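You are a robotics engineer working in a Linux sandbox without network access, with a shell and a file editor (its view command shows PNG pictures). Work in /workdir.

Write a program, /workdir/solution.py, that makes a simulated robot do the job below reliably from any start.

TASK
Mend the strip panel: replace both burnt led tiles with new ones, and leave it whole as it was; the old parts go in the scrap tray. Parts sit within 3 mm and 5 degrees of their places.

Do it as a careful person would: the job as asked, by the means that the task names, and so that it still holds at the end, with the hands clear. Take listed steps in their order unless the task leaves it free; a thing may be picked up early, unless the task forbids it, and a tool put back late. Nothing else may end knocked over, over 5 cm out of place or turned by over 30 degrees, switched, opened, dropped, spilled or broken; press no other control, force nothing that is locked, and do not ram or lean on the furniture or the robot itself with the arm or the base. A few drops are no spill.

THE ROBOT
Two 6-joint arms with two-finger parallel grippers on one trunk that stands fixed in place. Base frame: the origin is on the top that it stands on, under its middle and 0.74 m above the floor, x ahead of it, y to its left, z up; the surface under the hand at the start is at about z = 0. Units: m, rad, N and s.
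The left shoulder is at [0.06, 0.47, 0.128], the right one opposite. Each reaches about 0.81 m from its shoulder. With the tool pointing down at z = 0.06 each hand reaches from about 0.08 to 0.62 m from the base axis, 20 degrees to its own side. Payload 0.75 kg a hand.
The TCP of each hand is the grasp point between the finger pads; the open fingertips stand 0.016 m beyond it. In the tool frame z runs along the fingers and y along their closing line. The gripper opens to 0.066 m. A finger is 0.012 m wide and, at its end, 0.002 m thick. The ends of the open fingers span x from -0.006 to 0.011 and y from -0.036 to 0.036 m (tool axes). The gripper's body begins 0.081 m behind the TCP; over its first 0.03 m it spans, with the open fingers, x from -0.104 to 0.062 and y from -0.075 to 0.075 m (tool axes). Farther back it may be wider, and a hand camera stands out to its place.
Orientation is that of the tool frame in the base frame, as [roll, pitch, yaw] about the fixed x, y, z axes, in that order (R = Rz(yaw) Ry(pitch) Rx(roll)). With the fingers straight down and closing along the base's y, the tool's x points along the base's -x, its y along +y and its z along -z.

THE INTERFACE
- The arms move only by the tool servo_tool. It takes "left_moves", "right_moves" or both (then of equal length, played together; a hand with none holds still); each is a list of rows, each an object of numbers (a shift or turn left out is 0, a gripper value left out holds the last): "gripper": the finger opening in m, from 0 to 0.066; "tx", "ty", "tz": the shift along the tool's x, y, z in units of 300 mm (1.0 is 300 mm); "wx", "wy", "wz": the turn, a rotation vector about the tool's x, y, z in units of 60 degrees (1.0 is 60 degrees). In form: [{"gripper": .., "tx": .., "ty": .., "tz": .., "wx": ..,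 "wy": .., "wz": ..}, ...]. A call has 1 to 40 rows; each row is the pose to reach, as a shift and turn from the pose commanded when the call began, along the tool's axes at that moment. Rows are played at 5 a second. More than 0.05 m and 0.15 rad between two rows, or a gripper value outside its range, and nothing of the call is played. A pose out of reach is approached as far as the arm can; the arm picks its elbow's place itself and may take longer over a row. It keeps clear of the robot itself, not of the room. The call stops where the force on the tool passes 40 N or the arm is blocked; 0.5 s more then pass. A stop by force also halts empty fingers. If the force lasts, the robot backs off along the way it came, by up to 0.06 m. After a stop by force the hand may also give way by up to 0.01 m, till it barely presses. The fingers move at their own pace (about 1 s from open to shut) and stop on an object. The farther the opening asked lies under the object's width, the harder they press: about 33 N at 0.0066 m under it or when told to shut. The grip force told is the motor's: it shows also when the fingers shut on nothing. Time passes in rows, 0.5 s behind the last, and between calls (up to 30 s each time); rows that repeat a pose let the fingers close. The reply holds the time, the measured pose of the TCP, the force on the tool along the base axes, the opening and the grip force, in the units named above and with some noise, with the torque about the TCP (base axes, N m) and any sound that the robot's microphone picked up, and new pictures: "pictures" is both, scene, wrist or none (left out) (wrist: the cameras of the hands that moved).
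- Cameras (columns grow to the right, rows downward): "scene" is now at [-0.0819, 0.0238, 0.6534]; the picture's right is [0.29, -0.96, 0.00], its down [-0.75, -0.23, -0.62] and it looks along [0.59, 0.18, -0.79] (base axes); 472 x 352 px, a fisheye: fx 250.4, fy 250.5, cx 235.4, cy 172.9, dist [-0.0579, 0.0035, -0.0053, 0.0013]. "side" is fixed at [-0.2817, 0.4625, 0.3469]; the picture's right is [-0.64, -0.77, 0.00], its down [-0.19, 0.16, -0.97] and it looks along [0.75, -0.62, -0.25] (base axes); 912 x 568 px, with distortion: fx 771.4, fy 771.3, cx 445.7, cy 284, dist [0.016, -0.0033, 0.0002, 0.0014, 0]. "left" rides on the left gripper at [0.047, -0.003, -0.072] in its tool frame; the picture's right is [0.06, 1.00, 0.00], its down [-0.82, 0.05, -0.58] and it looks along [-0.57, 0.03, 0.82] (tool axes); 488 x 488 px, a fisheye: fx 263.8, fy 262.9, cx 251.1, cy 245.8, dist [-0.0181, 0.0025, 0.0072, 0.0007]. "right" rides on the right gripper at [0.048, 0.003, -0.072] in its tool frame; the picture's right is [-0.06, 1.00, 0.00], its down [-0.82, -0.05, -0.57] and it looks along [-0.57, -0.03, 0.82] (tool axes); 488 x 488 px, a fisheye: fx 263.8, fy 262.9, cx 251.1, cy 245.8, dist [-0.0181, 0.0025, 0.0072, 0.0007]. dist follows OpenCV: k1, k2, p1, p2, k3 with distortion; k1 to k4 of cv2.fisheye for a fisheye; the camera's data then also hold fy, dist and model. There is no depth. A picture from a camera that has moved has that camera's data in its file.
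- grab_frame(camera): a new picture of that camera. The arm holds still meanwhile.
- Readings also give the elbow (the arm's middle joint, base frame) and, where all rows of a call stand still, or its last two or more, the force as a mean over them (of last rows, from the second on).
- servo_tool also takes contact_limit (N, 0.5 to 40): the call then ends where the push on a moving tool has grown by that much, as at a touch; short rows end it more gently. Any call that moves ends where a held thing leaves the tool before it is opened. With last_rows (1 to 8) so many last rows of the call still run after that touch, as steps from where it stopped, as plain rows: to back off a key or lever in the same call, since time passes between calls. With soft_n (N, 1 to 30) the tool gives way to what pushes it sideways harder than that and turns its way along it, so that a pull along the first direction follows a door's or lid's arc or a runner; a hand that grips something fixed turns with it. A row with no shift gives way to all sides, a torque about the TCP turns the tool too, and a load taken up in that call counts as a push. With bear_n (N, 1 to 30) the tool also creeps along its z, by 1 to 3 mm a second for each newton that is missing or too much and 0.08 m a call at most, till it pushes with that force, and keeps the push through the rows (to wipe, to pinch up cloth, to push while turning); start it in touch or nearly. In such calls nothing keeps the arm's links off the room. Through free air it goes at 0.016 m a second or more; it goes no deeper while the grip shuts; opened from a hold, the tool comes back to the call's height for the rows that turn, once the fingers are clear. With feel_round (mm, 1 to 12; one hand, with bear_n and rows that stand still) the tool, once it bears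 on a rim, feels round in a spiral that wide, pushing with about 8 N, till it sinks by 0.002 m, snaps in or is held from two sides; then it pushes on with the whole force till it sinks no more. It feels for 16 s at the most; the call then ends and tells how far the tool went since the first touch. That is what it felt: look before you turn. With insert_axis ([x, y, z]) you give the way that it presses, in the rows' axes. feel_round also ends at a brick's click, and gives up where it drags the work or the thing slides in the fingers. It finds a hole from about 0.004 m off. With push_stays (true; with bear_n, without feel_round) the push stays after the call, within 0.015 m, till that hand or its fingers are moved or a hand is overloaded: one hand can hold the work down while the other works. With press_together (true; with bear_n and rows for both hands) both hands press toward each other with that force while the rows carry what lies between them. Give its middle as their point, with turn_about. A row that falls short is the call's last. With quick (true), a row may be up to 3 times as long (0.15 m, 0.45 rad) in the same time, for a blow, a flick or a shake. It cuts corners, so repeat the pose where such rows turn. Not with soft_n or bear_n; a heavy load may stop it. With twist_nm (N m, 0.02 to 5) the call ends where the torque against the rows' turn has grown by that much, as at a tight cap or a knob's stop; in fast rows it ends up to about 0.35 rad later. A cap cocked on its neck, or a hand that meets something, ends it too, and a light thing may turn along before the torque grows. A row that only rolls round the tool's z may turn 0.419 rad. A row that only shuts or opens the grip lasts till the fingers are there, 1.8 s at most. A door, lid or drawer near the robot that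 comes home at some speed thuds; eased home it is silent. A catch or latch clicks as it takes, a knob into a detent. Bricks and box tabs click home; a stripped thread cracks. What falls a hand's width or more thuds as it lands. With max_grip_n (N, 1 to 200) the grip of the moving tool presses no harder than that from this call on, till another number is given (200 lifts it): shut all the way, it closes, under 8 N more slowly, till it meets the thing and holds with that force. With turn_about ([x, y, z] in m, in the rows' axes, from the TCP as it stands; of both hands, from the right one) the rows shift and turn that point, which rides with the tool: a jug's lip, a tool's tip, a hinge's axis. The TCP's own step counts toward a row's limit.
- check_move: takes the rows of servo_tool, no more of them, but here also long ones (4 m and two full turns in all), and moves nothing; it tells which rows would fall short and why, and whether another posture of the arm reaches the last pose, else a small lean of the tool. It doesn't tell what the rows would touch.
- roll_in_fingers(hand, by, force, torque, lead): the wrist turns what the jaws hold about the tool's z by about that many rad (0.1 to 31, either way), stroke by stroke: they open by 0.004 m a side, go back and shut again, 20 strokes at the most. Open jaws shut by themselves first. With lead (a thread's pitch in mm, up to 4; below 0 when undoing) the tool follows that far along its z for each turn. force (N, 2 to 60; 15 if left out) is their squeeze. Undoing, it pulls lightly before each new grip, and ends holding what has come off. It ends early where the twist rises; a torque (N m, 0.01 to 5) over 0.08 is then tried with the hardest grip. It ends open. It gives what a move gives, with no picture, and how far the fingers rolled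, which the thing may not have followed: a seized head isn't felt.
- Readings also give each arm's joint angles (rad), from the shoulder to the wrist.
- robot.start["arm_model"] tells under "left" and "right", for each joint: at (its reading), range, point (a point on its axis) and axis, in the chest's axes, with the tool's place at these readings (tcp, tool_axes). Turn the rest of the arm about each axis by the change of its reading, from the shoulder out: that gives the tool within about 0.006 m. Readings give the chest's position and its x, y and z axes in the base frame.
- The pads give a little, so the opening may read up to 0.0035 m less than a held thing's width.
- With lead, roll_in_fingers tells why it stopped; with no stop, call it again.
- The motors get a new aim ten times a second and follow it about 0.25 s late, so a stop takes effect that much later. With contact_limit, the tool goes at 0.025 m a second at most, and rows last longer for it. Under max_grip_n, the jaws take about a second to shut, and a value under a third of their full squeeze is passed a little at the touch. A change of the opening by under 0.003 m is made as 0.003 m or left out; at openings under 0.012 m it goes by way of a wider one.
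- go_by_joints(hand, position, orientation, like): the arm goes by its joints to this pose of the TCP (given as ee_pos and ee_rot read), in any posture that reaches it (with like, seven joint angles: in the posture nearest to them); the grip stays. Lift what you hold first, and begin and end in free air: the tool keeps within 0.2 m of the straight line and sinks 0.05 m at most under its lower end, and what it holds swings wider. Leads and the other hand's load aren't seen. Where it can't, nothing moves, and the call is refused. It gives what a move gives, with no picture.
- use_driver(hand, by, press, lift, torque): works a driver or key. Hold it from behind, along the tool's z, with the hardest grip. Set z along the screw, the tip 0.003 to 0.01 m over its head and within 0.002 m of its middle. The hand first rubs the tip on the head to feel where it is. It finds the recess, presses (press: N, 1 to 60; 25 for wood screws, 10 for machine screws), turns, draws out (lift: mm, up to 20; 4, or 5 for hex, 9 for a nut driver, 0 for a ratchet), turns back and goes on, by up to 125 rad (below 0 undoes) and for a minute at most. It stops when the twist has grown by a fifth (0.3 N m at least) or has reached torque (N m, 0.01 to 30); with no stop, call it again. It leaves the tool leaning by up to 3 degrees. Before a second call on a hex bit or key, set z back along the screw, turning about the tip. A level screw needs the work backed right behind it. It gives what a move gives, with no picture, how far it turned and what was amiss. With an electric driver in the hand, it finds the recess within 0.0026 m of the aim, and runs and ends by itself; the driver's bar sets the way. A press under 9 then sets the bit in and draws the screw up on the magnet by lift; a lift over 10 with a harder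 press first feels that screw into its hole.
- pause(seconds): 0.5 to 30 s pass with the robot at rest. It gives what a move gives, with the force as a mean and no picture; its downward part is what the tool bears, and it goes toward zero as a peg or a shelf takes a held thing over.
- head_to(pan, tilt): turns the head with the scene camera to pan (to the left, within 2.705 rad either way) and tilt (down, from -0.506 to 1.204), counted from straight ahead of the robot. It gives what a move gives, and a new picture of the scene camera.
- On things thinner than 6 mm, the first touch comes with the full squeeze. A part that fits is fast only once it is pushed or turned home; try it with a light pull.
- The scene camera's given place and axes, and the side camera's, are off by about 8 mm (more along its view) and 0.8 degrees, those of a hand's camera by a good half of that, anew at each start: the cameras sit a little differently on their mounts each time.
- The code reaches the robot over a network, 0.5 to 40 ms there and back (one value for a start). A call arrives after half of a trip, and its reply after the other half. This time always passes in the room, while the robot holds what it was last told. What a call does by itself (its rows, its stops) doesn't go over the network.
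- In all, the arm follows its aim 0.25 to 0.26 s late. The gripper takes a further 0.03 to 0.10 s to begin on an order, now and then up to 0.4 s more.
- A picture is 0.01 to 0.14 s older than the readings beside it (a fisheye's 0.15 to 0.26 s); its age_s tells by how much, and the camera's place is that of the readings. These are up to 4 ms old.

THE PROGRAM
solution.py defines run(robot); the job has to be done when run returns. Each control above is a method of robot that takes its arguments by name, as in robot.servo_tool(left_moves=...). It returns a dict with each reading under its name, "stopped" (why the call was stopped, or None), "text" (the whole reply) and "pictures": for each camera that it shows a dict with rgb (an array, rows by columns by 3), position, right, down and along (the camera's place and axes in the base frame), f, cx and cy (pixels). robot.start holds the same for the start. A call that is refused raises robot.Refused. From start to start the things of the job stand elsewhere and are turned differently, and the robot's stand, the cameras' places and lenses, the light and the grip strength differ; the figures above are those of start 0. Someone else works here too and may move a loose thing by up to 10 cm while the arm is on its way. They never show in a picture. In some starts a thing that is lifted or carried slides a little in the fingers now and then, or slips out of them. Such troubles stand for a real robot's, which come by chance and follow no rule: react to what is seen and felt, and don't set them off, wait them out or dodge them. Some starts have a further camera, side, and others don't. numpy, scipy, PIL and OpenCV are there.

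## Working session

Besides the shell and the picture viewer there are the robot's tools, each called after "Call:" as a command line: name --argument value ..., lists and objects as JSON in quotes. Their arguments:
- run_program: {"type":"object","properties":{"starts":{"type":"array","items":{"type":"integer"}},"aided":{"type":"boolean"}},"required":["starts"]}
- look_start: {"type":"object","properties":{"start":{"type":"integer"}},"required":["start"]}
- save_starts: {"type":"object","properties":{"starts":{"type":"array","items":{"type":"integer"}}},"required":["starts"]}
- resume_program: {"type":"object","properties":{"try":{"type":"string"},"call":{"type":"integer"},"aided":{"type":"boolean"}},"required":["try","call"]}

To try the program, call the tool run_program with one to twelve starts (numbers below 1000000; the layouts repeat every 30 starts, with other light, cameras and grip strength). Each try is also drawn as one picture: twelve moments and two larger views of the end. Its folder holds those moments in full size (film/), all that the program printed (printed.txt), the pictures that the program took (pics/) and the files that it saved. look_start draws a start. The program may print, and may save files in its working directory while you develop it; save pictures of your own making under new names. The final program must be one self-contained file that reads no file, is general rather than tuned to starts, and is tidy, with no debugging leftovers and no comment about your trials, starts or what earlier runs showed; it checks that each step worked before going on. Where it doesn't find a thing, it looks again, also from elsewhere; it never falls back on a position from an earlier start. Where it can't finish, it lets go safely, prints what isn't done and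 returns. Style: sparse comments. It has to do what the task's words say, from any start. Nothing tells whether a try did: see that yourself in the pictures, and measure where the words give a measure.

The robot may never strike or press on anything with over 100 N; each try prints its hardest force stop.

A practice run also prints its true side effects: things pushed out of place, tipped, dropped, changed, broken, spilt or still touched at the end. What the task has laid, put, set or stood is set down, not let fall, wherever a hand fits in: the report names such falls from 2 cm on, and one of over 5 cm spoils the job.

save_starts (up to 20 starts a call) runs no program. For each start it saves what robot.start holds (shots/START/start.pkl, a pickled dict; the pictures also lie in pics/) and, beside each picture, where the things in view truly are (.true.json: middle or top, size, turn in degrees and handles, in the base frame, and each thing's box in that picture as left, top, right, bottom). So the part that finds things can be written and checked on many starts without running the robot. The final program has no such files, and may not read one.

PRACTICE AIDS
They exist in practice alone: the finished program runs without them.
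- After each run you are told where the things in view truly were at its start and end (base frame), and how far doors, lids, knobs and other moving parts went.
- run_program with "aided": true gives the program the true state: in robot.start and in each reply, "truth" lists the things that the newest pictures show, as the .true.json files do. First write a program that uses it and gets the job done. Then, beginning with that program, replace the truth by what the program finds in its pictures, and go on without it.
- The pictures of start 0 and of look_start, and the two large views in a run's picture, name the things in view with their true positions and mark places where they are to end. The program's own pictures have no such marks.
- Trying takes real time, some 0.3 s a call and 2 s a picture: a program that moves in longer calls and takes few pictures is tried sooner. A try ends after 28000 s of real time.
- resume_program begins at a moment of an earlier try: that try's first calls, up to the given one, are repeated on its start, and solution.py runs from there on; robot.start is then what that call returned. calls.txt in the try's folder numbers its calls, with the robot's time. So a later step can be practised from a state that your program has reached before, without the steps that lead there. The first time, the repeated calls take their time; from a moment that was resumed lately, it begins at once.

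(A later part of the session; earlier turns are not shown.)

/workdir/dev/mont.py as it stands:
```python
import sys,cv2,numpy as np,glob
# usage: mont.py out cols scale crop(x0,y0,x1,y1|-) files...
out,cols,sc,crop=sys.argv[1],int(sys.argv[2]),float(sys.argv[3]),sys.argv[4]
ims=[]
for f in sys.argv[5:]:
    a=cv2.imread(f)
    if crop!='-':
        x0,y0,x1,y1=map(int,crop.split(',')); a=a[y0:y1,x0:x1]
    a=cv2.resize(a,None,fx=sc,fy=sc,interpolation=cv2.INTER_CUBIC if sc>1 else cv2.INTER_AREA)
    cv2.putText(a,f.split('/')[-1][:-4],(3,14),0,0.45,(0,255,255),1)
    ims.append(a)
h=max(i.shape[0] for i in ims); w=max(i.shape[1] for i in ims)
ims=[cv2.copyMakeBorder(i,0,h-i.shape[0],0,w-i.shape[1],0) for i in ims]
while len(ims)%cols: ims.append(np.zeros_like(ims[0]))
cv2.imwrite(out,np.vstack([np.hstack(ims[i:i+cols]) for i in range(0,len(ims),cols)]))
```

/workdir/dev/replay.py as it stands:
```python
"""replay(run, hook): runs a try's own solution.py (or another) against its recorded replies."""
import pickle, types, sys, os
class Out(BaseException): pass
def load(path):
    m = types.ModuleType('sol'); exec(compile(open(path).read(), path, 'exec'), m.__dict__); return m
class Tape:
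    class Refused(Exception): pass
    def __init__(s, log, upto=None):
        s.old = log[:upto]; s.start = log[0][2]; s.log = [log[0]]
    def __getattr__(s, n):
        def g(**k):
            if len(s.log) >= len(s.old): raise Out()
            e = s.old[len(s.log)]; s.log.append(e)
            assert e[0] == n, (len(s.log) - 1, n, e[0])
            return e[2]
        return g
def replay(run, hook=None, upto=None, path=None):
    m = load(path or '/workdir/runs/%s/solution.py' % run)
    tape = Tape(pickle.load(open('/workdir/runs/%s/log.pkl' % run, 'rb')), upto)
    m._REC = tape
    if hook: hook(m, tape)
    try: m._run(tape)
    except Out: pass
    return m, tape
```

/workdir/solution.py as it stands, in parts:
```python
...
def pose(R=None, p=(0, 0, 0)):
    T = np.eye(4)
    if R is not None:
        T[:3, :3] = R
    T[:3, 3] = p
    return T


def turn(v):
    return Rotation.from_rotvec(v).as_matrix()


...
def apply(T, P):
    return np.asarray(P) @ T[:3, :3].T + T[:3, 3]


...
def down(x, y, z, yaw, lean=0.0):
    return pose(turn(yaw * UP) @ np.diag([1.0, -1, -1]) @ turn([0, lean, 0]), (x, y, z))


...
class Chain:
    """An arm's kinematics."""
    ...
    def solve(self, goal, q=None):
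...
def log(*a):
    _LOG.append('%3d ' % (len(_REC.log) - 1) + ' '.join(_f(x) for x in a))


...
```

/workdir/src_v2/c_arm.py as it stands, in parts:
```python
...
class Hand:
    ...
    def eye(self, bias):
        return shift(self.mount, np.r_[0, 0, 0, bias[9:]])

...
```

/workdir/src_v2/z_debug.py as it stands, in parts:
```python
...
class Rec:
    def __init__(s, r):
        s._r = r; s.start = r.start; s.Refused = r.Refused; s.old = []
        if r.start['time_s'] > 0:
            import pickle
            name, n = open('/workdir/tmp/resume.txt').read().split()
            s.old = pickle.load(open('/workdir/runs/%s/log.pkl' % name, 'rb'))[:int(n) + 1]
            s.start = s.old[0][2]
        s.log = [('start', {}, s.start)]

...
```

```bash
cd /workdir && grep -E "STEP|SETBACK|lower|tray|spot|spy" runs/018_start77/log.txt | awk '$1>=395 && $1<=540' | cut -c1-130; for s in 63 65 68 72 77 85 86; do echo == $s; grep -E "ENTRY|touch|wiggle|TAMP|pop, |snap, " runs/018_start$s/log.txt | cut -c1-80; done
```

```text
406 spot 2.273 [0.16 0.0 0.018] 0.347
412 lower [0.0 -1.0 -0.7|-0.1 0.1 0.1] 2 [-0.9 2.1 13.1]
422 STEP scrap tile 5
449 tray 0.511 [0.299 -0.335 0.026] 0.257
452 tray 0.574 [0.303 -0.337 0.026] 0.257
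456 lower [1.3 1.0 9.5|0.4 -0.3 -0.2] 2 [-4.9 -2.4 22.4]
457 SETBACK scrap something lies where the part is to go
457 spot 1.670 [0.16 -0.3 0.018] 45.347
461 lower [0.1 1.3 7.8|-0.2 0.0 0.2] 2 [-2.4 -5.4 22.0]
468 spy tile 55 19.400 [-1.2 -1.6 -9.6|-0.0 -0.5 0.0]
471 spy tile 54 20.200 [0.5 -0.5 0.1|-0.3 -0.6 -0.2]
485 tray 0.691 [0.301 -0.337 0.026] 0.257
488 lower [2.0 -0.1 15.3|0.2 -0.3 -0.2] 4.300 [-2.3 -3.2 20.7]
489 SETBACK scrap something lies where the part is to go
489 spot 1.296 [0.17 -0.21 0.018] -179.653
495 lower [-0.2 0.5 -1.5|-0.1 -0.1 -0.1] 2 [0.0 -1.5 13.9]
502 spy tile 53 20.700 [-0.4 -0.2 -0.3|0.7 -0.2 0.2]
505 spy tile 54 19.500 [0.3 -0.1 0.4|0.3 -0.3 -0.1]
519 tray 0.676 [0.302 -0.335 0.026] 0.257
524 lower [0.6 -0.0 2.2|0.1 -0.1 -0.1] 2 [-2.8 -1.6 17.0]
532 tray 0.746 [0.303 -0.337 0.026] 0.257
534 spy tile 54 21.000 [-1.8 0.5 -1.7|0.3 -0.1 0.1]
534 STEP fit a new tile 5
539 spy tile 64 0.000 [3.7 -19.1 0.4|-0.5 -0.0 0.5]
== 63
167 ENTRY True [-0.1 0.0 0.8|0.2 0.2 -0.0] [-0.4 1.2 2.1]
221   touch [-0.1 0.6 1.7|0.1 0.1 -0.0] [0.3 0.2 9.5]
221 ENTRY False [-0.1 0.6 1.7|0.1 0.1 -0.0] [0.3 0.2 9.5]
354   touch [-0.3 -0.4 4.4|0.1 0.8 0.1] [-1.3 2.5 7.8]
355   wiggle -3.122 [0.4 0.7 4.2]
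355 ENTRY True [-0.1 -0.1 1.3|0.1 0.5 0.1] [0.4 0.7 4.2]
406   touch [0.2 -0.6 1.9|-0.5 -0.2 0.0] [-0.2 0.1 6.7]
406 ENTRY False [0.2 -0.6 1.9|-0.5 -0.2 0.0] [-0.2 0.1 6.7]
== 65
138   touch [0.8 0.4 4.2|0.3 -0.2 0.1] [0.5 0.8 9.1]
139   wiggle -1.705 [0.0 0.3 1.9]
141 ENTRY True [0.1 0.2 1.0|0.3 -0.2 0.1] [0.2 0.5 5.4]
189   touch [0.3 0.5 2.5|0.0 0.1 -0.0] [1.4 0.2 6.8]
190   wiggle -0.203 [-0.8 -1.9 6.9]
191   wiggle -0.030 [0.0 -0.5 5.8]
191 ENTRY False [0.1 0.2 2.5|-0.2 -0.2 -0.2] [0.0 -0.5 5.8]
332   touch [0.6 0.6 6.4|-0.6 0.6 -0.3] [0.2 -1.0 10.0]
333   wiggle -0.173 [0.7 -1.1 8.9]
334   wiggle -0.186 [-1.0 -3.1 4.4]
334 ENTRY True [0.8 0.6 6.2|-0.4 0.3 -0.2] [-1.0 -3.1 4.4]
363   touch [1.0 0.7 6.1|0.4 -0.1 -0.3] [0.3 0.1 7.3]
364   wiggle -0.091 [1.6 -0.6 9.6]
365   wiggle -0.095 [-1.2 -3.9 5.9]
365 ENTRY True [1.4 0.8 6.0|0.4 -0.3 -0.1] [-1.2 -3.9 5.9]
434   touch [0.5 -0.0 4.2|-0.1 -0.0 -0.1] [-0.6 1.2 9.3]
435   wiggle -3.199 [-0.6 1.3 7.2]
435   touch [0.3 -0.2 1.0|-0.1 0.1 -0.2] [-0.6 1.3 7.2]
435 ENTRY True [0.3 -0.2 1.0|-0.1 0.1 -0.2] [-0.6 1.3 7.2]
484   touch [-0.0 -0.7 1.6|-0.3 -0.2 -0.1] [1.5 -2.0 11.5]
484 ENTRY False [-0.0 -0.7 1.6|-0.3 -0.2 -0.1] [1.5 -2.0 11.5]
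== 68
132   touch [0.3 -0.3 4.1|0.4 -0.3 0.1] [-2.0 0.5 12.2]
133   wiggle -2.941 [0.9 2.6 3.1]
133 ENTRY True [-0.1 0.2 1.1|0.7 -0.2 0.5] [0.9 2.6 3.1]
177 ENTRY False [0.1 -0.0 1.2|0.1 0.6 0.2] [-0.7 0.3 1.7]
306   touch [0.3 -0.8 8.9|-0.1 0.3 0.2] [0.0 0.2 9.1]
307   wiggle -2.924 [-1.8 1.7 5.8]
308   touch [-3.6 -0.6 5.9|0.2 0.7 0.1] [-2.8 2.1 10.1]
309   wiggle -0.091 [-2.4 3.0 5.6]
310   wiggle -0.001 [-1.9 1.6 6.2]
310 ENTRY True [-1.9 -0.8 5.9|0.2 -0.1 0.1] [-1.9 1.6 6.2]
344   touch [0.5 -0.1 6.4|0.1 -0.8 -0.2] [-0.7 0.2 6.8]
345   wiggle -0.175 [-2.0 2.1 8.7]
346   wiggle -0.060 [-2.6 4.3 3.9]
346 ENTRY True [-0.1 -1.0 6.3|-0.1 -0.8 -0.3] [-2.6 4.3 3.9]
409   touch [0.3 -0.5 8.5|-0.6 0.1 0.0] [-0.7 3.1 8.2]
410   wiggle -2.293 [0.6 -1.1 4.4]
412   touch [0.4 -0.2 4.4|-0.8 0.6 0.3] [0.9 1.3 7.4]
413   wiggle -2.868 [0.5 -0.4 3.3]
413 ENTRY True [0.3 0.5 1.5|-0.7 0.3 0.2] [0.5 -0.4 3.3]
458   touch [0.7 -0.2 2.1|0.2 0.1 0.1] [0.6 0.7 8.1]
458 ENTRY False [0.7 -0.2 2.1|0.2 0.1 0.1] [0.6 0.7 8.1]
== 72
146   touch [0.5 -0.7 5.9|-0.2 0.2 -0.0] [-1.9 -2.5 10.6]
147   wiggle -0.017 [-1.5 -1.9 9.2]
148   wiggle 0.089 [-0.6 -2.1 8.5]
148 ENTRY True [1.1 -0.2 6.0|-0.0 -0.3 0.4] [-0.6 -2.1 8.5]
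175   touch [-0.1 -0.7 6.3|0.8 0.1 -0.1] [-0.8 0.3 7.0]
176   wiggle 0.038 [1.6 1.2 8.1]
177   wiggle 0.057 [0.1 1.5 7.7]
177 ENTRY True [-0.5 -1.1 6.3|0.4 -0.5 -0.5] [0.1 1.5 7.7]
240 ENTRY True [0.4 0.4 1.3|-0.2 0.2 -0.0] [-0.6 0.4 1.6]
287   touch [0.3 0.1 2.3|-0.3 0.2 -0.1] [0.1 -0.7 6.9]
288   wiggle -0.125 [-1.9 -2.7 4.1]
289   wiggle -0.120 [-0.6 -0.9 7.5]
289 ENTRY False [0.5 0.1 2.2|-0.0 -0.0 -0.0] [-0.6 -0.9 7.5]
420   touch [-0.0 -0.5 4.2|0.1 0.0 -0.1] [-1.1 -0.3 10.0]
421   wiggle -3.123 [-0.8 1.2 3.0]
421 ENTRY True [-0.6 -0.4 1.0|0.3 -0.1 0.1] [-0.8 1.2 3.0]
471   touch [0.0 -0.1 1.3|0.1 0.1 -0.0] [-0.7 1.0 11.1]
471 ENTRY False [0.0 -0.1 1.3|0.1 0.1 -0.0] [-0.7 1.0 11.1]
== 77
170   touch [0.2 -0.7 8.3|0.2 0.2 0.1] [-1.1 -1.3 10.2]
171   wiggle -0.002 [-0.7 -1.6 9.9]
172   wiggle -0.106 [-1.6 -1.5 7.2]
172 ENTRY True [0.4 -0.0 8.1|0.4 -0.0 0.0] [-1.6 -1.5 7.2]
198   touch [0.2 -0.5 5.6|0.2 0.3 0.0] [0.7 1.2 7.0]
199   wiggle -0.002 [-0.5 -0.6 5.1]
200   wiggle -0.008 [-1.0 -0.2 10.0]
200 ENTRY True [-0.5 0.0 5.6|0.3 0.2 0.2] [-1.0 -0.2 10.0]
225   touch [0.3 -0.1 5.3|0.0 0.1 0.0] [0.2 0.5 6.6]
226   wiggle -0.008 [-0.3 -1.4 5.9]
227   wiggle -0.006 [0.9 0.3 7.2]
227 ENTRY True [0.3 0.1 5.3|0.1 -0.1 -0.2] [0.9 0.3 7.2]
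287   touch [0.1 0.1 7.4|0.8 0.0 -0.2] [0.3 0.7 6.7]
288   wiggle -2.892 [1.0 1.7 2.2]
290   touch [0.5 0.6 4.4|0.4 -0.2 -0.0] [0.0 0.4 7.8]
291   wiggle -0.003 [1.0 1.8 8.0]
292   wiggle -0.011 [0.2 0.6 6.2]
292 ENTRY True [0.3 0.4 4.4|0.4 -0.5 -0.0] [0.2 0.6 6.2]
320 ENTRY True [0.4 0.4 1.0|0.3 0.1 -0.0] [0.6 1.0 0.7]
369   touch [0.5 0.1 3.0|0.4 0.4 -0.2] [0.2 -0.6 6.7]
370   wiggle 0.000 [0.2 0.0 4.7]
371   wiggle -0.003 [-0.4 -0.4 6.3]
371 ENTRY False [0.8 0.2 3.0|0.4 0.2 0.0] [-0.4 -0.4 6.3]
577   touch [0.8 -0.5 6.1|-0.3 -0.1 0.1] [0.7 -2.4 8.1]
578   wiggle 0.001 [0.6 -1.8 7.2]
579   wiggle -0.295 [1.3 -3.3 8.8]
579 ENTRY True [1.9 -0.4 5.8|-0.6 -0.4 -0.0] [1.3 -3.3 8.8]
612   touch [-0.0 -0.1 6.1|-1.0 -0.5 0.0] [-0.5 -1.3 9.5]
613   wiggle -0.004 [-0.5 -1.3 7.6]
614   wiggle 0.012 [-0.9 0.0 6.8]
614 ENTRY True [0.1 -0.2 6.1|-1.1 -0.9 0.0] [-0.9 0.0 6.8]
677   touch [-0.1 -0.2 8.3|-1.2 -0.4 -0.2] [0.0 0.1 7.9]
678   wiggle -4.972 [-0.2 -0.6 2.0]
681 ENTRY True [0.1 0.6 1.2|-0.9 -0.3 -0.2] [-1.2 0.6 4.2]
736   touch [0.7 -0.3 2.5|-0.2 0.3 -0.0] [0.8 -1.5 9.3]
737   wiggle -0.251 [0.9 -0.6 10.4]
738   wiggle -0.126 [-0.8 1.9 10.3]
738 ENTRY False [0.8 -0.3 2.4|-0.5 0.3 -0.1] [-0.8 1.9 10.3]
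== 85
146   touch [0.7 0.3 5.5|0.5 0.3 0.2] [-1.4 -1.4 7.7]
147   wiggle -0.043 [0.6 -0.4 10.2]
148   wiggle 0.014 [0.1 -0.3 6.4]
148 ENTRY True [4.0 0.2 5.5|0.9 -0.6 -0.0] [0.1 -0.3 6.4]
175   touch [0.6 0.2 5.8|1.0 -0.5 0.1] [0.0 -0.6 9.0]
176   wiggle -0.357 [1.4 -0.2 7.5]
177   wiggle -0.233 [1.4 0.6 5.6]
177 ENTRY True [2.8 0.1 5.6|1.3 -0.9 -0.1] [1.4 0.6 5.6]
240 ENTRY True [0.2 -0.1 0.8|0.4 -0.0 0.2] [0.7 1.8 4.3]
288   touch [0.4 0.9 2.6|-0.3 0.2 0.1] [1.4 1.6 8.3]
289   wiggle -0.101 [1.6 2.4 8.9]
290   wiggle 0.087 [0.2 -0.2 5.9]
290 ENTRY False [0.3 0.4 2.7|-0.4 0.2 -0.0] [0.2 -0.2 5.9]
434 ENTRY True [0.3 -0.2 1.1|0.4 0.4 0.2] [-0.2 -0.9 1.7]
483   touch [0.8 -0.7 1.5|-0.0 -0.1 -0.0] [1.3 -3.2 9.3]
483 ENTRY False [0.8 -0.7 1.5|-0.0 -0.1 -0.0] [1.3 -3.2 9.3]
== 86
146 ENTRY True [-0.1 -0.5 1.2|0.5 -0.7 -0.0] [-1.7 -1.1 3.6]
196   touch [0.7 0.2 1.7|0.1 -0.1 0.0] [0.9 3.0 9.1]
196 ENTRY False [0.7 0.2 1.7|0.1 -0.1 0.0] [0.9 3.0 9.1]
318   touch [-0.9 0.6 5.9|0.1 0.6 0.2] [-2.8 -5.2 11.7]
319   wiggle 0.160 [-3.1 -5.9 6.6]
320   wiggle 0.057 [-2.7 -3.7 7.5]
320 ENTRY True [0.8 0.7 6.0|0.2 -0.2 0.1] [-2.7 -3.7 7.5]
351   touch [0.8 0.6 6.4|-0.3 -0.4 0.0] [-0.6 -1.0 7.0]
352   wiggle -0.125 [0.8 -1.1 3.9]
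353   wiggle -0.125 [1.1 -0.8 5.0]
353 ENTRY True [2.1 0.7 6.3|-0.0 -0.6 0.0] [1.1 -0.8 5.0]
417 ENTRY True [0.1 0.3 1.1|-0.1 0.1 0.1] [1.2 -1.1 5.5]
467   touch [0.2 -0.1 2.1|0.1 0.1 -0.1] [1.3 -0.5 8.0]
467 ENTRY False [0.2 -0.1 2.1|0.1 0.1 -0.1] [1.3 -0.5 8.0]
```

```bash
cd /workdir && ls runs/018_start60/pics | grep png | head -30 | tr '\n' ' '; python3 dev/mont.py tmp/a.png 2 1.5 - runs/018_start60/pics/000_scene.png $(ls runs/018_start60/pics/*scene.png | sed -n 2p) runs/018_start60/pics/000_right.png $(ls runs/018_start60/pics/*right.png | sed -n 2p)
```

```text
000_left.png 000_right.png 000_scene.png 000_side.png 004_scene.png 006_left.png 010_left.png 013_left.png 017_right.png 021_right.png 024_right.png 028_right.png 031_right.png 070_right.png 074_right.png 097_right.png 113_right.png 115_right.png 118_scene.png 121_scene.png 124_scene.png 127_scene.png 130_scene.png 133_scene.png 136_scene.png 139_scene.png 142_scene.png 145_scene.png 
```

View /workdir/tmp/a.png

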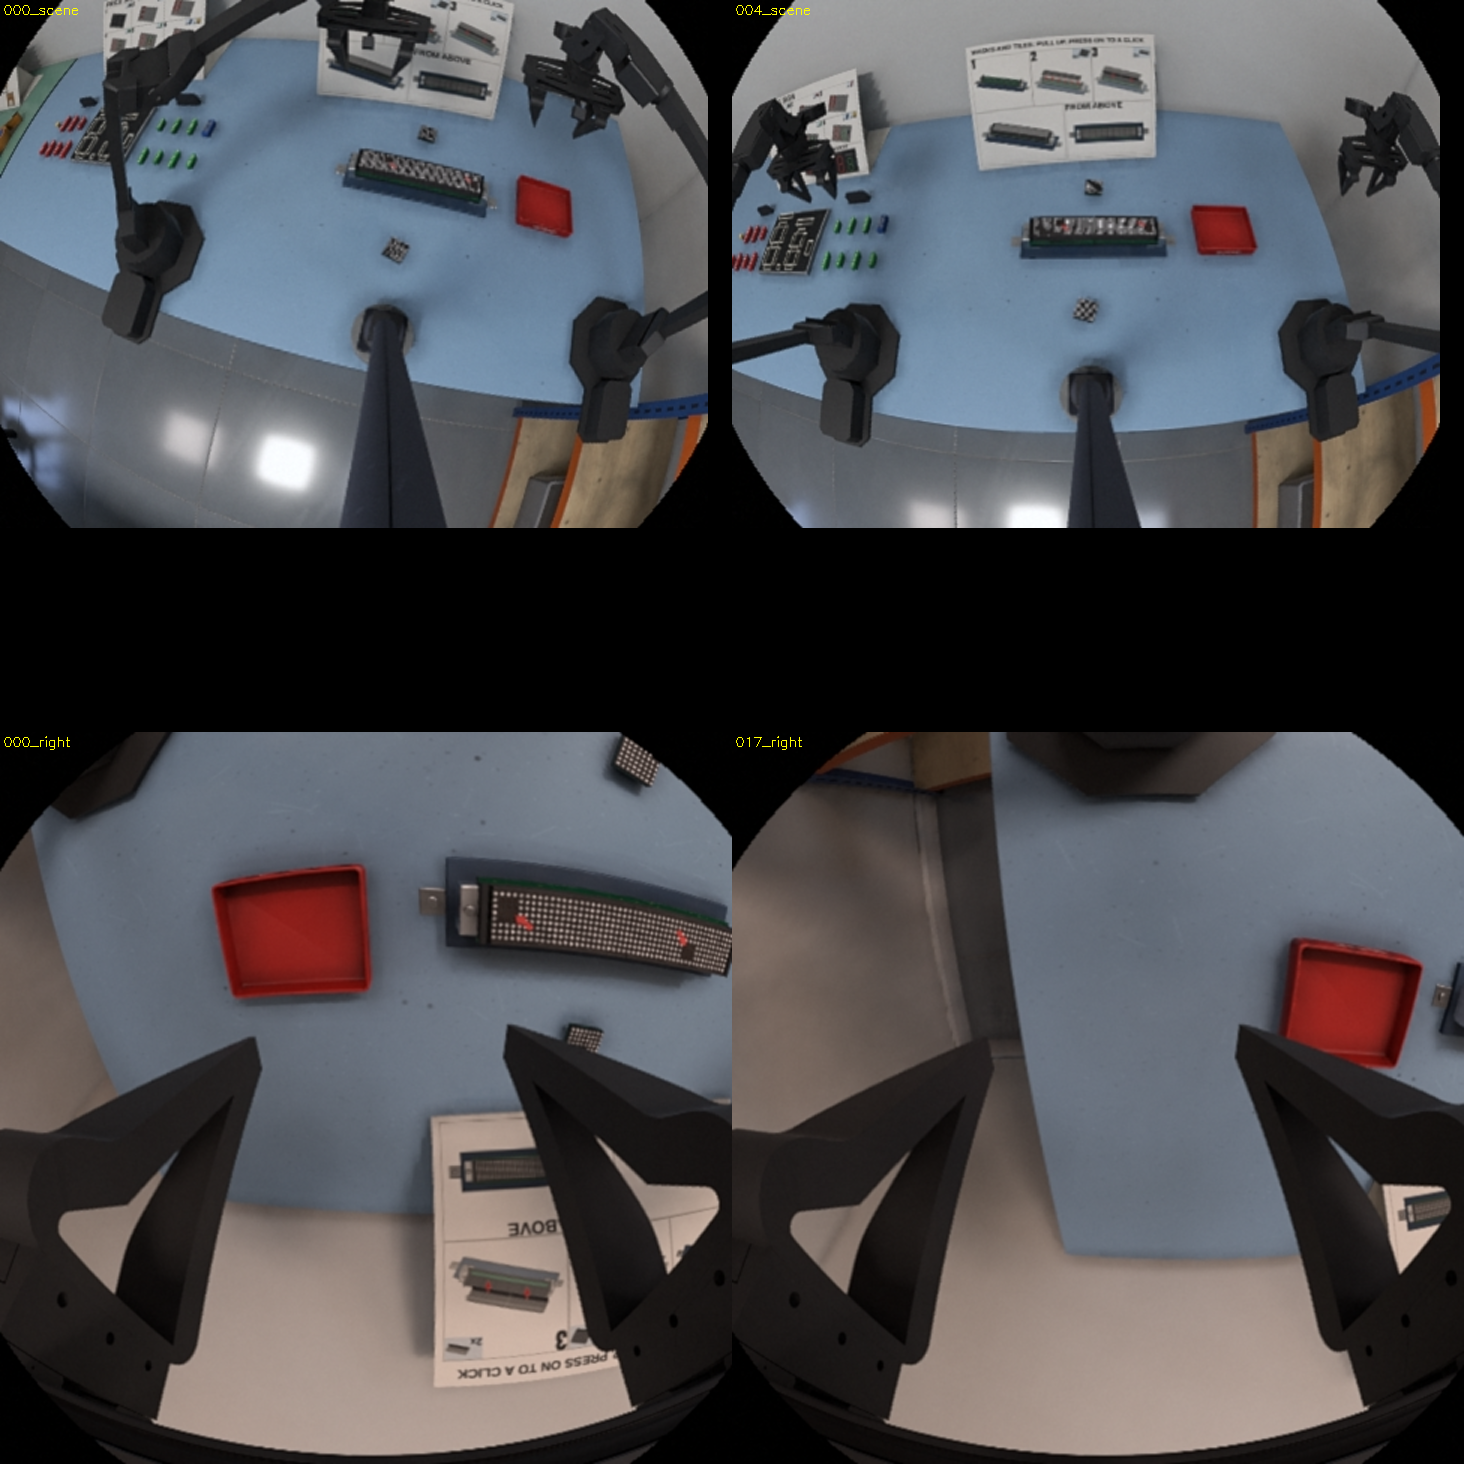

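```bash
cd /workdir && grep -l "leant" runs/*/log.txt; grep -h ">>" runs/01[68]*/log.txt | sed -E 's/^ *[0-9]+ +//; s/[0-9]+/N/g' | sort | uniq -c | sort -rn | cut -c1-200 | head -20; cat > tmp/k2.py <<'E'
import sys; sys.path.insert(0,'/workdir/dev')
from replay import *
import numpy as np, pickle, glob
m=load('/workdir/solution.py')
L=pickle.load(open('/workdir/runs/018_start60/log.pkl','rb')); st=L[0][2]
ch=m.Chain(st['arm_model']['right'],np.array(st['chest position']))
print(ch.shoulder,ch.points,ch.span)
def elbow(q):
    T=np.eye(4)
    for R,p in list(zip(m.turn(ch.axes*(q-ch.at)[:,None]),ch.points))[:2]: T=T@m.pose(R,p-R@p)
    return m.apply(T,ch.points[2])
for z in (0.03,0.105,0.18,0.25,0.32):
    print(z,[ '%.2f:%.3f'%(r,elbow(ch.solve(m.down(0.06+r,-0.47,z,np.pi)))[0]-0.06) for r in (0.18,0.21,0.24,0.27,0.3,0.33,0.36)])
for f in sorted(glob.glob('/workdir/runs/018*/log.pkl')):
    L=pickle.load(open(f,'rb'))
    for s in ('left','right'):
        E=np.array([r[s+'_elbow'] for k,a,r in L if s+'_elbow' in r]); P=np.array([r[s+'_ee_pos'] for k,a,r in L if s+'_elbow' in r])
        w=P[:,2]<0.22
        print(f[14:25],s,E[0],'min x',E[:,0].min(),'working',E[w,0].min(),np.round(P[w][E[w,0].argmin()],2),end=' | ')
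    print()
E
python3 tmp/k2.py
```

```text
runs/018_start60/log.txt
    504 >> stops so far: N, the hardest at N N
     45 >> heard: pop
     41 >> heard: snap
      7 >> the right upper arm leant on something, up to N N / hardest press of base, trunk or arm so far: N N / stopped in row N (right hand): the arm was blocked (upper arm on something outside); th
      7 >> the right upper arm leant on something, up to N N / hardest press of base, trunk or arm so far: N N
      4 >> heard: snap / stops so far: N, the hardest at N N
      3 >> the right upper arm leant on something, up to N N
      2 >> the right upper arm leant on something, up to N N / stopped in row N (right hand): the arm was blocked (upper arm on something outside); the commanded pose is now the measured one
      2 >> stops so far: N, the hardest at N N / stopped in row N (right hand): the force on the tool passed its limit at N N (the readings are from after the stop); the commanded pose is now the meas
      2 >> heard: pop / stops so far: N, the hardest at N N
      1 >> the right upper arm leant on something, up to N N / stopped in row N (right hand): the arm was blocked; the commanded pose is now the measured one
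      1 >> heard: snap, snap / stops so far: N, the hardest at N N
      1 >> heard: pop, pop, pop, pop / stops so far: N, the hardest at N N
[ 0.06  -0.47   0.128] [[ 0.06   -0.47    0.08  ]
 [ 0.06   -0.47    0.128 ]
 [ 0.1109 -0.4099  0.4236]
 [ 0.2386 -0.259   0.454 ]
 [ 0.3024 -0.1836  0.4692]
 [ 0.3011 -0.1851  0.3644]] 0.6058508732796724
0.03 ['0.18:-0.042', '0.21:-0.010', '0.24:0.020', '0.27:0.047', '0.30:0.073', '0.33:0.097', '0.36:0.120']
0.105 ['0.18:-0.098', '0.21:-0.064', '0.24:-0.031', '0.27:-0.001', '0.30:0.029', '0.33:0.057', '0.36:0.084']
0.18 ['0.18:-0.118', '0.21:-0.087', '0.24:-0.056', '0.27:-0.025', '0.30:0.005', '0.33:0.035', '0.36:0.064']
0.25 ['0.18:-0.117', '0.21:-0.088', '0.24:-0.059', '0.27:-0.029', '0.30:0.001', '0.33:0.031', '0.36:0.061']
0.32 ['0.18:-0.102', '0.21:-0.074', '0.24:-0.046', '0.27:-0.017', '0.30:0.013', '0.33:0.044', '0.36:0.076']
018_start60 left [0.1671 0.3281 0.3771] min x -0.036 working 0.1559 [0.33 0.06 0.18] | 018_start60 right [ 0.1108 -0.4099  0.4239] min x -0.06 working 0.1001 [ 0.19 -0.12  0.07] | 
018_start63 left [0.159  0.2759 0.3429] min x -0.0369 working 0.0589 [0.15 0.22 0.1 ] | 018_start63 right [ 0.1028 -0.4188  0.4269] min x -0.0381 working 0.0679 [ 0.33 -0.36  0.11] | 
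018_start65 left [0.149 0.356 0.398] min x -0.031 working 0.093 [ 0.11 -0.04  0.04] | 018_start65 right [ 0.107  -0.4151  0.425 ] min x -0.0319 working 0.0879 [ 0.33 -0.32  0.1 ] | 
018_start68 left [0.19   0.2808 0.3309] min x -0.0289 working 0.0841 [0.19 0.14 0.07] | 018_start68 right [ 0.105 -0.441  0.429] min x -0.047 working 0.0281 [ 0.28 -0.36  0.1 ] | 
018_start72 left [0.162 0.334 0.382] min x -0.0371 working 0.1081 [0.19 0.05 0.1 ] | 018_start72 right [ 0.138  -0.3721  0.4071] min x -0.045 working 0.0771 [ 0.32 -0.31  0.11] | 
018_start77 left [0.1589 0.2831 0.349 ] min x -0.0472 working 0.055 [0.26 0.28 0.1 ] | 018_start77 right [ 0.1048 -0.4341  0.4279] min x -0.05 working 0.019 [ 0.26 -0.33  0.11] | 
018_start85 left [0.15   0.3539 0.396 ] min x -0.0279 working 0.101 [0.2  0.07 0.1 ] | 018_start85 right [ 0.1251 -0.3911  0.416 ] min x -0.028 working 0.0979 [ 0.33 -0.31  0.1 ] | 
018_start86 left [0.1659 0.3291 0.3778] min x -0.0421 working 0.074 [ 0.11 -0.06  0.09] | 018_start86 right [ 0.1203 -0.398   0.4188] min x -0.029 working 0.0809 [0.1  0.07 0.04] | 
```

```bash
cd /workdir && cat > dev/pics.py <<'E'
import sys,pickle,cv2,numpy as np
# usage: pics.py run cols scale call...   (pictures of these calls, or the next call that has one)
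L=pickle.load(open('/workdir/runs/%s/log.pkl'%sys.argv[1],'rb')); cols=int(sys.argv[2]); sc=float(sys.argv[3]); ims=[]
for n in map(int,sys.argv[4:]):
    while not L[n][2].get('pictures'): n+=1
    a=np.asarray(list(L[n][2]['pictures'].values())[0]['rgb'])[...,::-1]
    a=cv2.copyMakeBorder(a,0,488-a.shape[0],0,488-a.shape[1],0)
    a=cv2.resize(a,None,fx=sc,fy=sc,interpolation=cv2.INTER_AREA if sc<1 else cv2.INTER_CUBIC); cv2.putText(a,str(n),(3,14),0,0.5,(0,255,255),1); ims.append(a)
while len(ims)%cols: ims.append(0*ims[0])
cv2.imwrite('/workdir/tmp/a.png',np.vstack([np.hstack(ims[i:i+cols]) for i in range(0,len(ims),cols)]))
E
python3 dev/pics.py 018_start77 3 0.9 449 452 485; awk '$1>=429 && $1<=462' runs/018_start77/log.txt | cut -c1-100
```

```text
429 sight right [0.3 -0.1 -0.1|-0.1 0.0 -0.1] [0 0 32 64 56 64]
429   dn [3.0 4.3 28.1|0.8 -0.4 -0.0] [0.75 1.01 1.75]
430   dn [1.4 2.3 22.9|0.3 -0.2 0.1] [0.7 0.5 1.1]
431   dn [0.6 0.5 18.1|-0.3 0.1 0.0] [0.5 1.0 1.3]
432   dn [0.3 0.4 13.1|-0.4 0.2 0.1] [0.8 1.5 1.8]
433   dn [0.0 0.0 8.0|-0.4 0.2 0.1] [0.8 1.1 1.9]
434   dn [-0.0 -0.1 5.3|-0.4 0.2 0.1] [1.2 0.4 1.7]
435   dn [0.1 0.1 3.2|-0.4 0.2 0.1] [0.1 0.8 1.8]
436   dn [-0.0 -0.4 1.6|-0.4 0.2 0.1] [1.3 0.4 1.2]
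437   dn [-0.1 -0.1 0.4|-0.6 0.3 0.2] [0.7 0.3 2.2]
439 seize 0.037
442    >> heard: pop
445 pulled 5 [2.7 5.7 -4.1]
449 tray 0.511 [0.299 -0.335 0.026] 0.257
452 tray 0.574 [0.303 -0.337 0.026] 0.257
454   dn [1.1 0.4 14.6|0.0 -0.1 -0.1] [0.2 0.0 1.4]
455   dn [1.1 0.0 10.5|0.1 -0.3 -0.1] [-1.3 1.4 6.3]
456   dn [1.3 1.0 9.5|0.4 -0.3 -0.2] [-4.9 -2.4 22.4]
456 lower [1.3 1.0 9.5|0.4 -0.3 -0.2] 2 [-4.9 -2.4 22.4]
457 SETBACK scrap something lies where the part is to go
457 spot 1.670 [0.16 -0.3 0.018] 45.347
459   dn [0.2 1.8 13.9|0.0 -0.0 0.5] [-0.6 0.1 1.5]
460   dn [0.2 1.2 9.3|-0.2 0.1 0.4] [0.8 0.9 1.2]
461   dn [0.1 1.3 7.8|-0.2 0.0 0.2] [-2.4 -5.4 22.0]
461 lower [0.1 1.3 7.8|-0.2 0.0 0.2] 2 [-2.4 -5.4 22.0]
```

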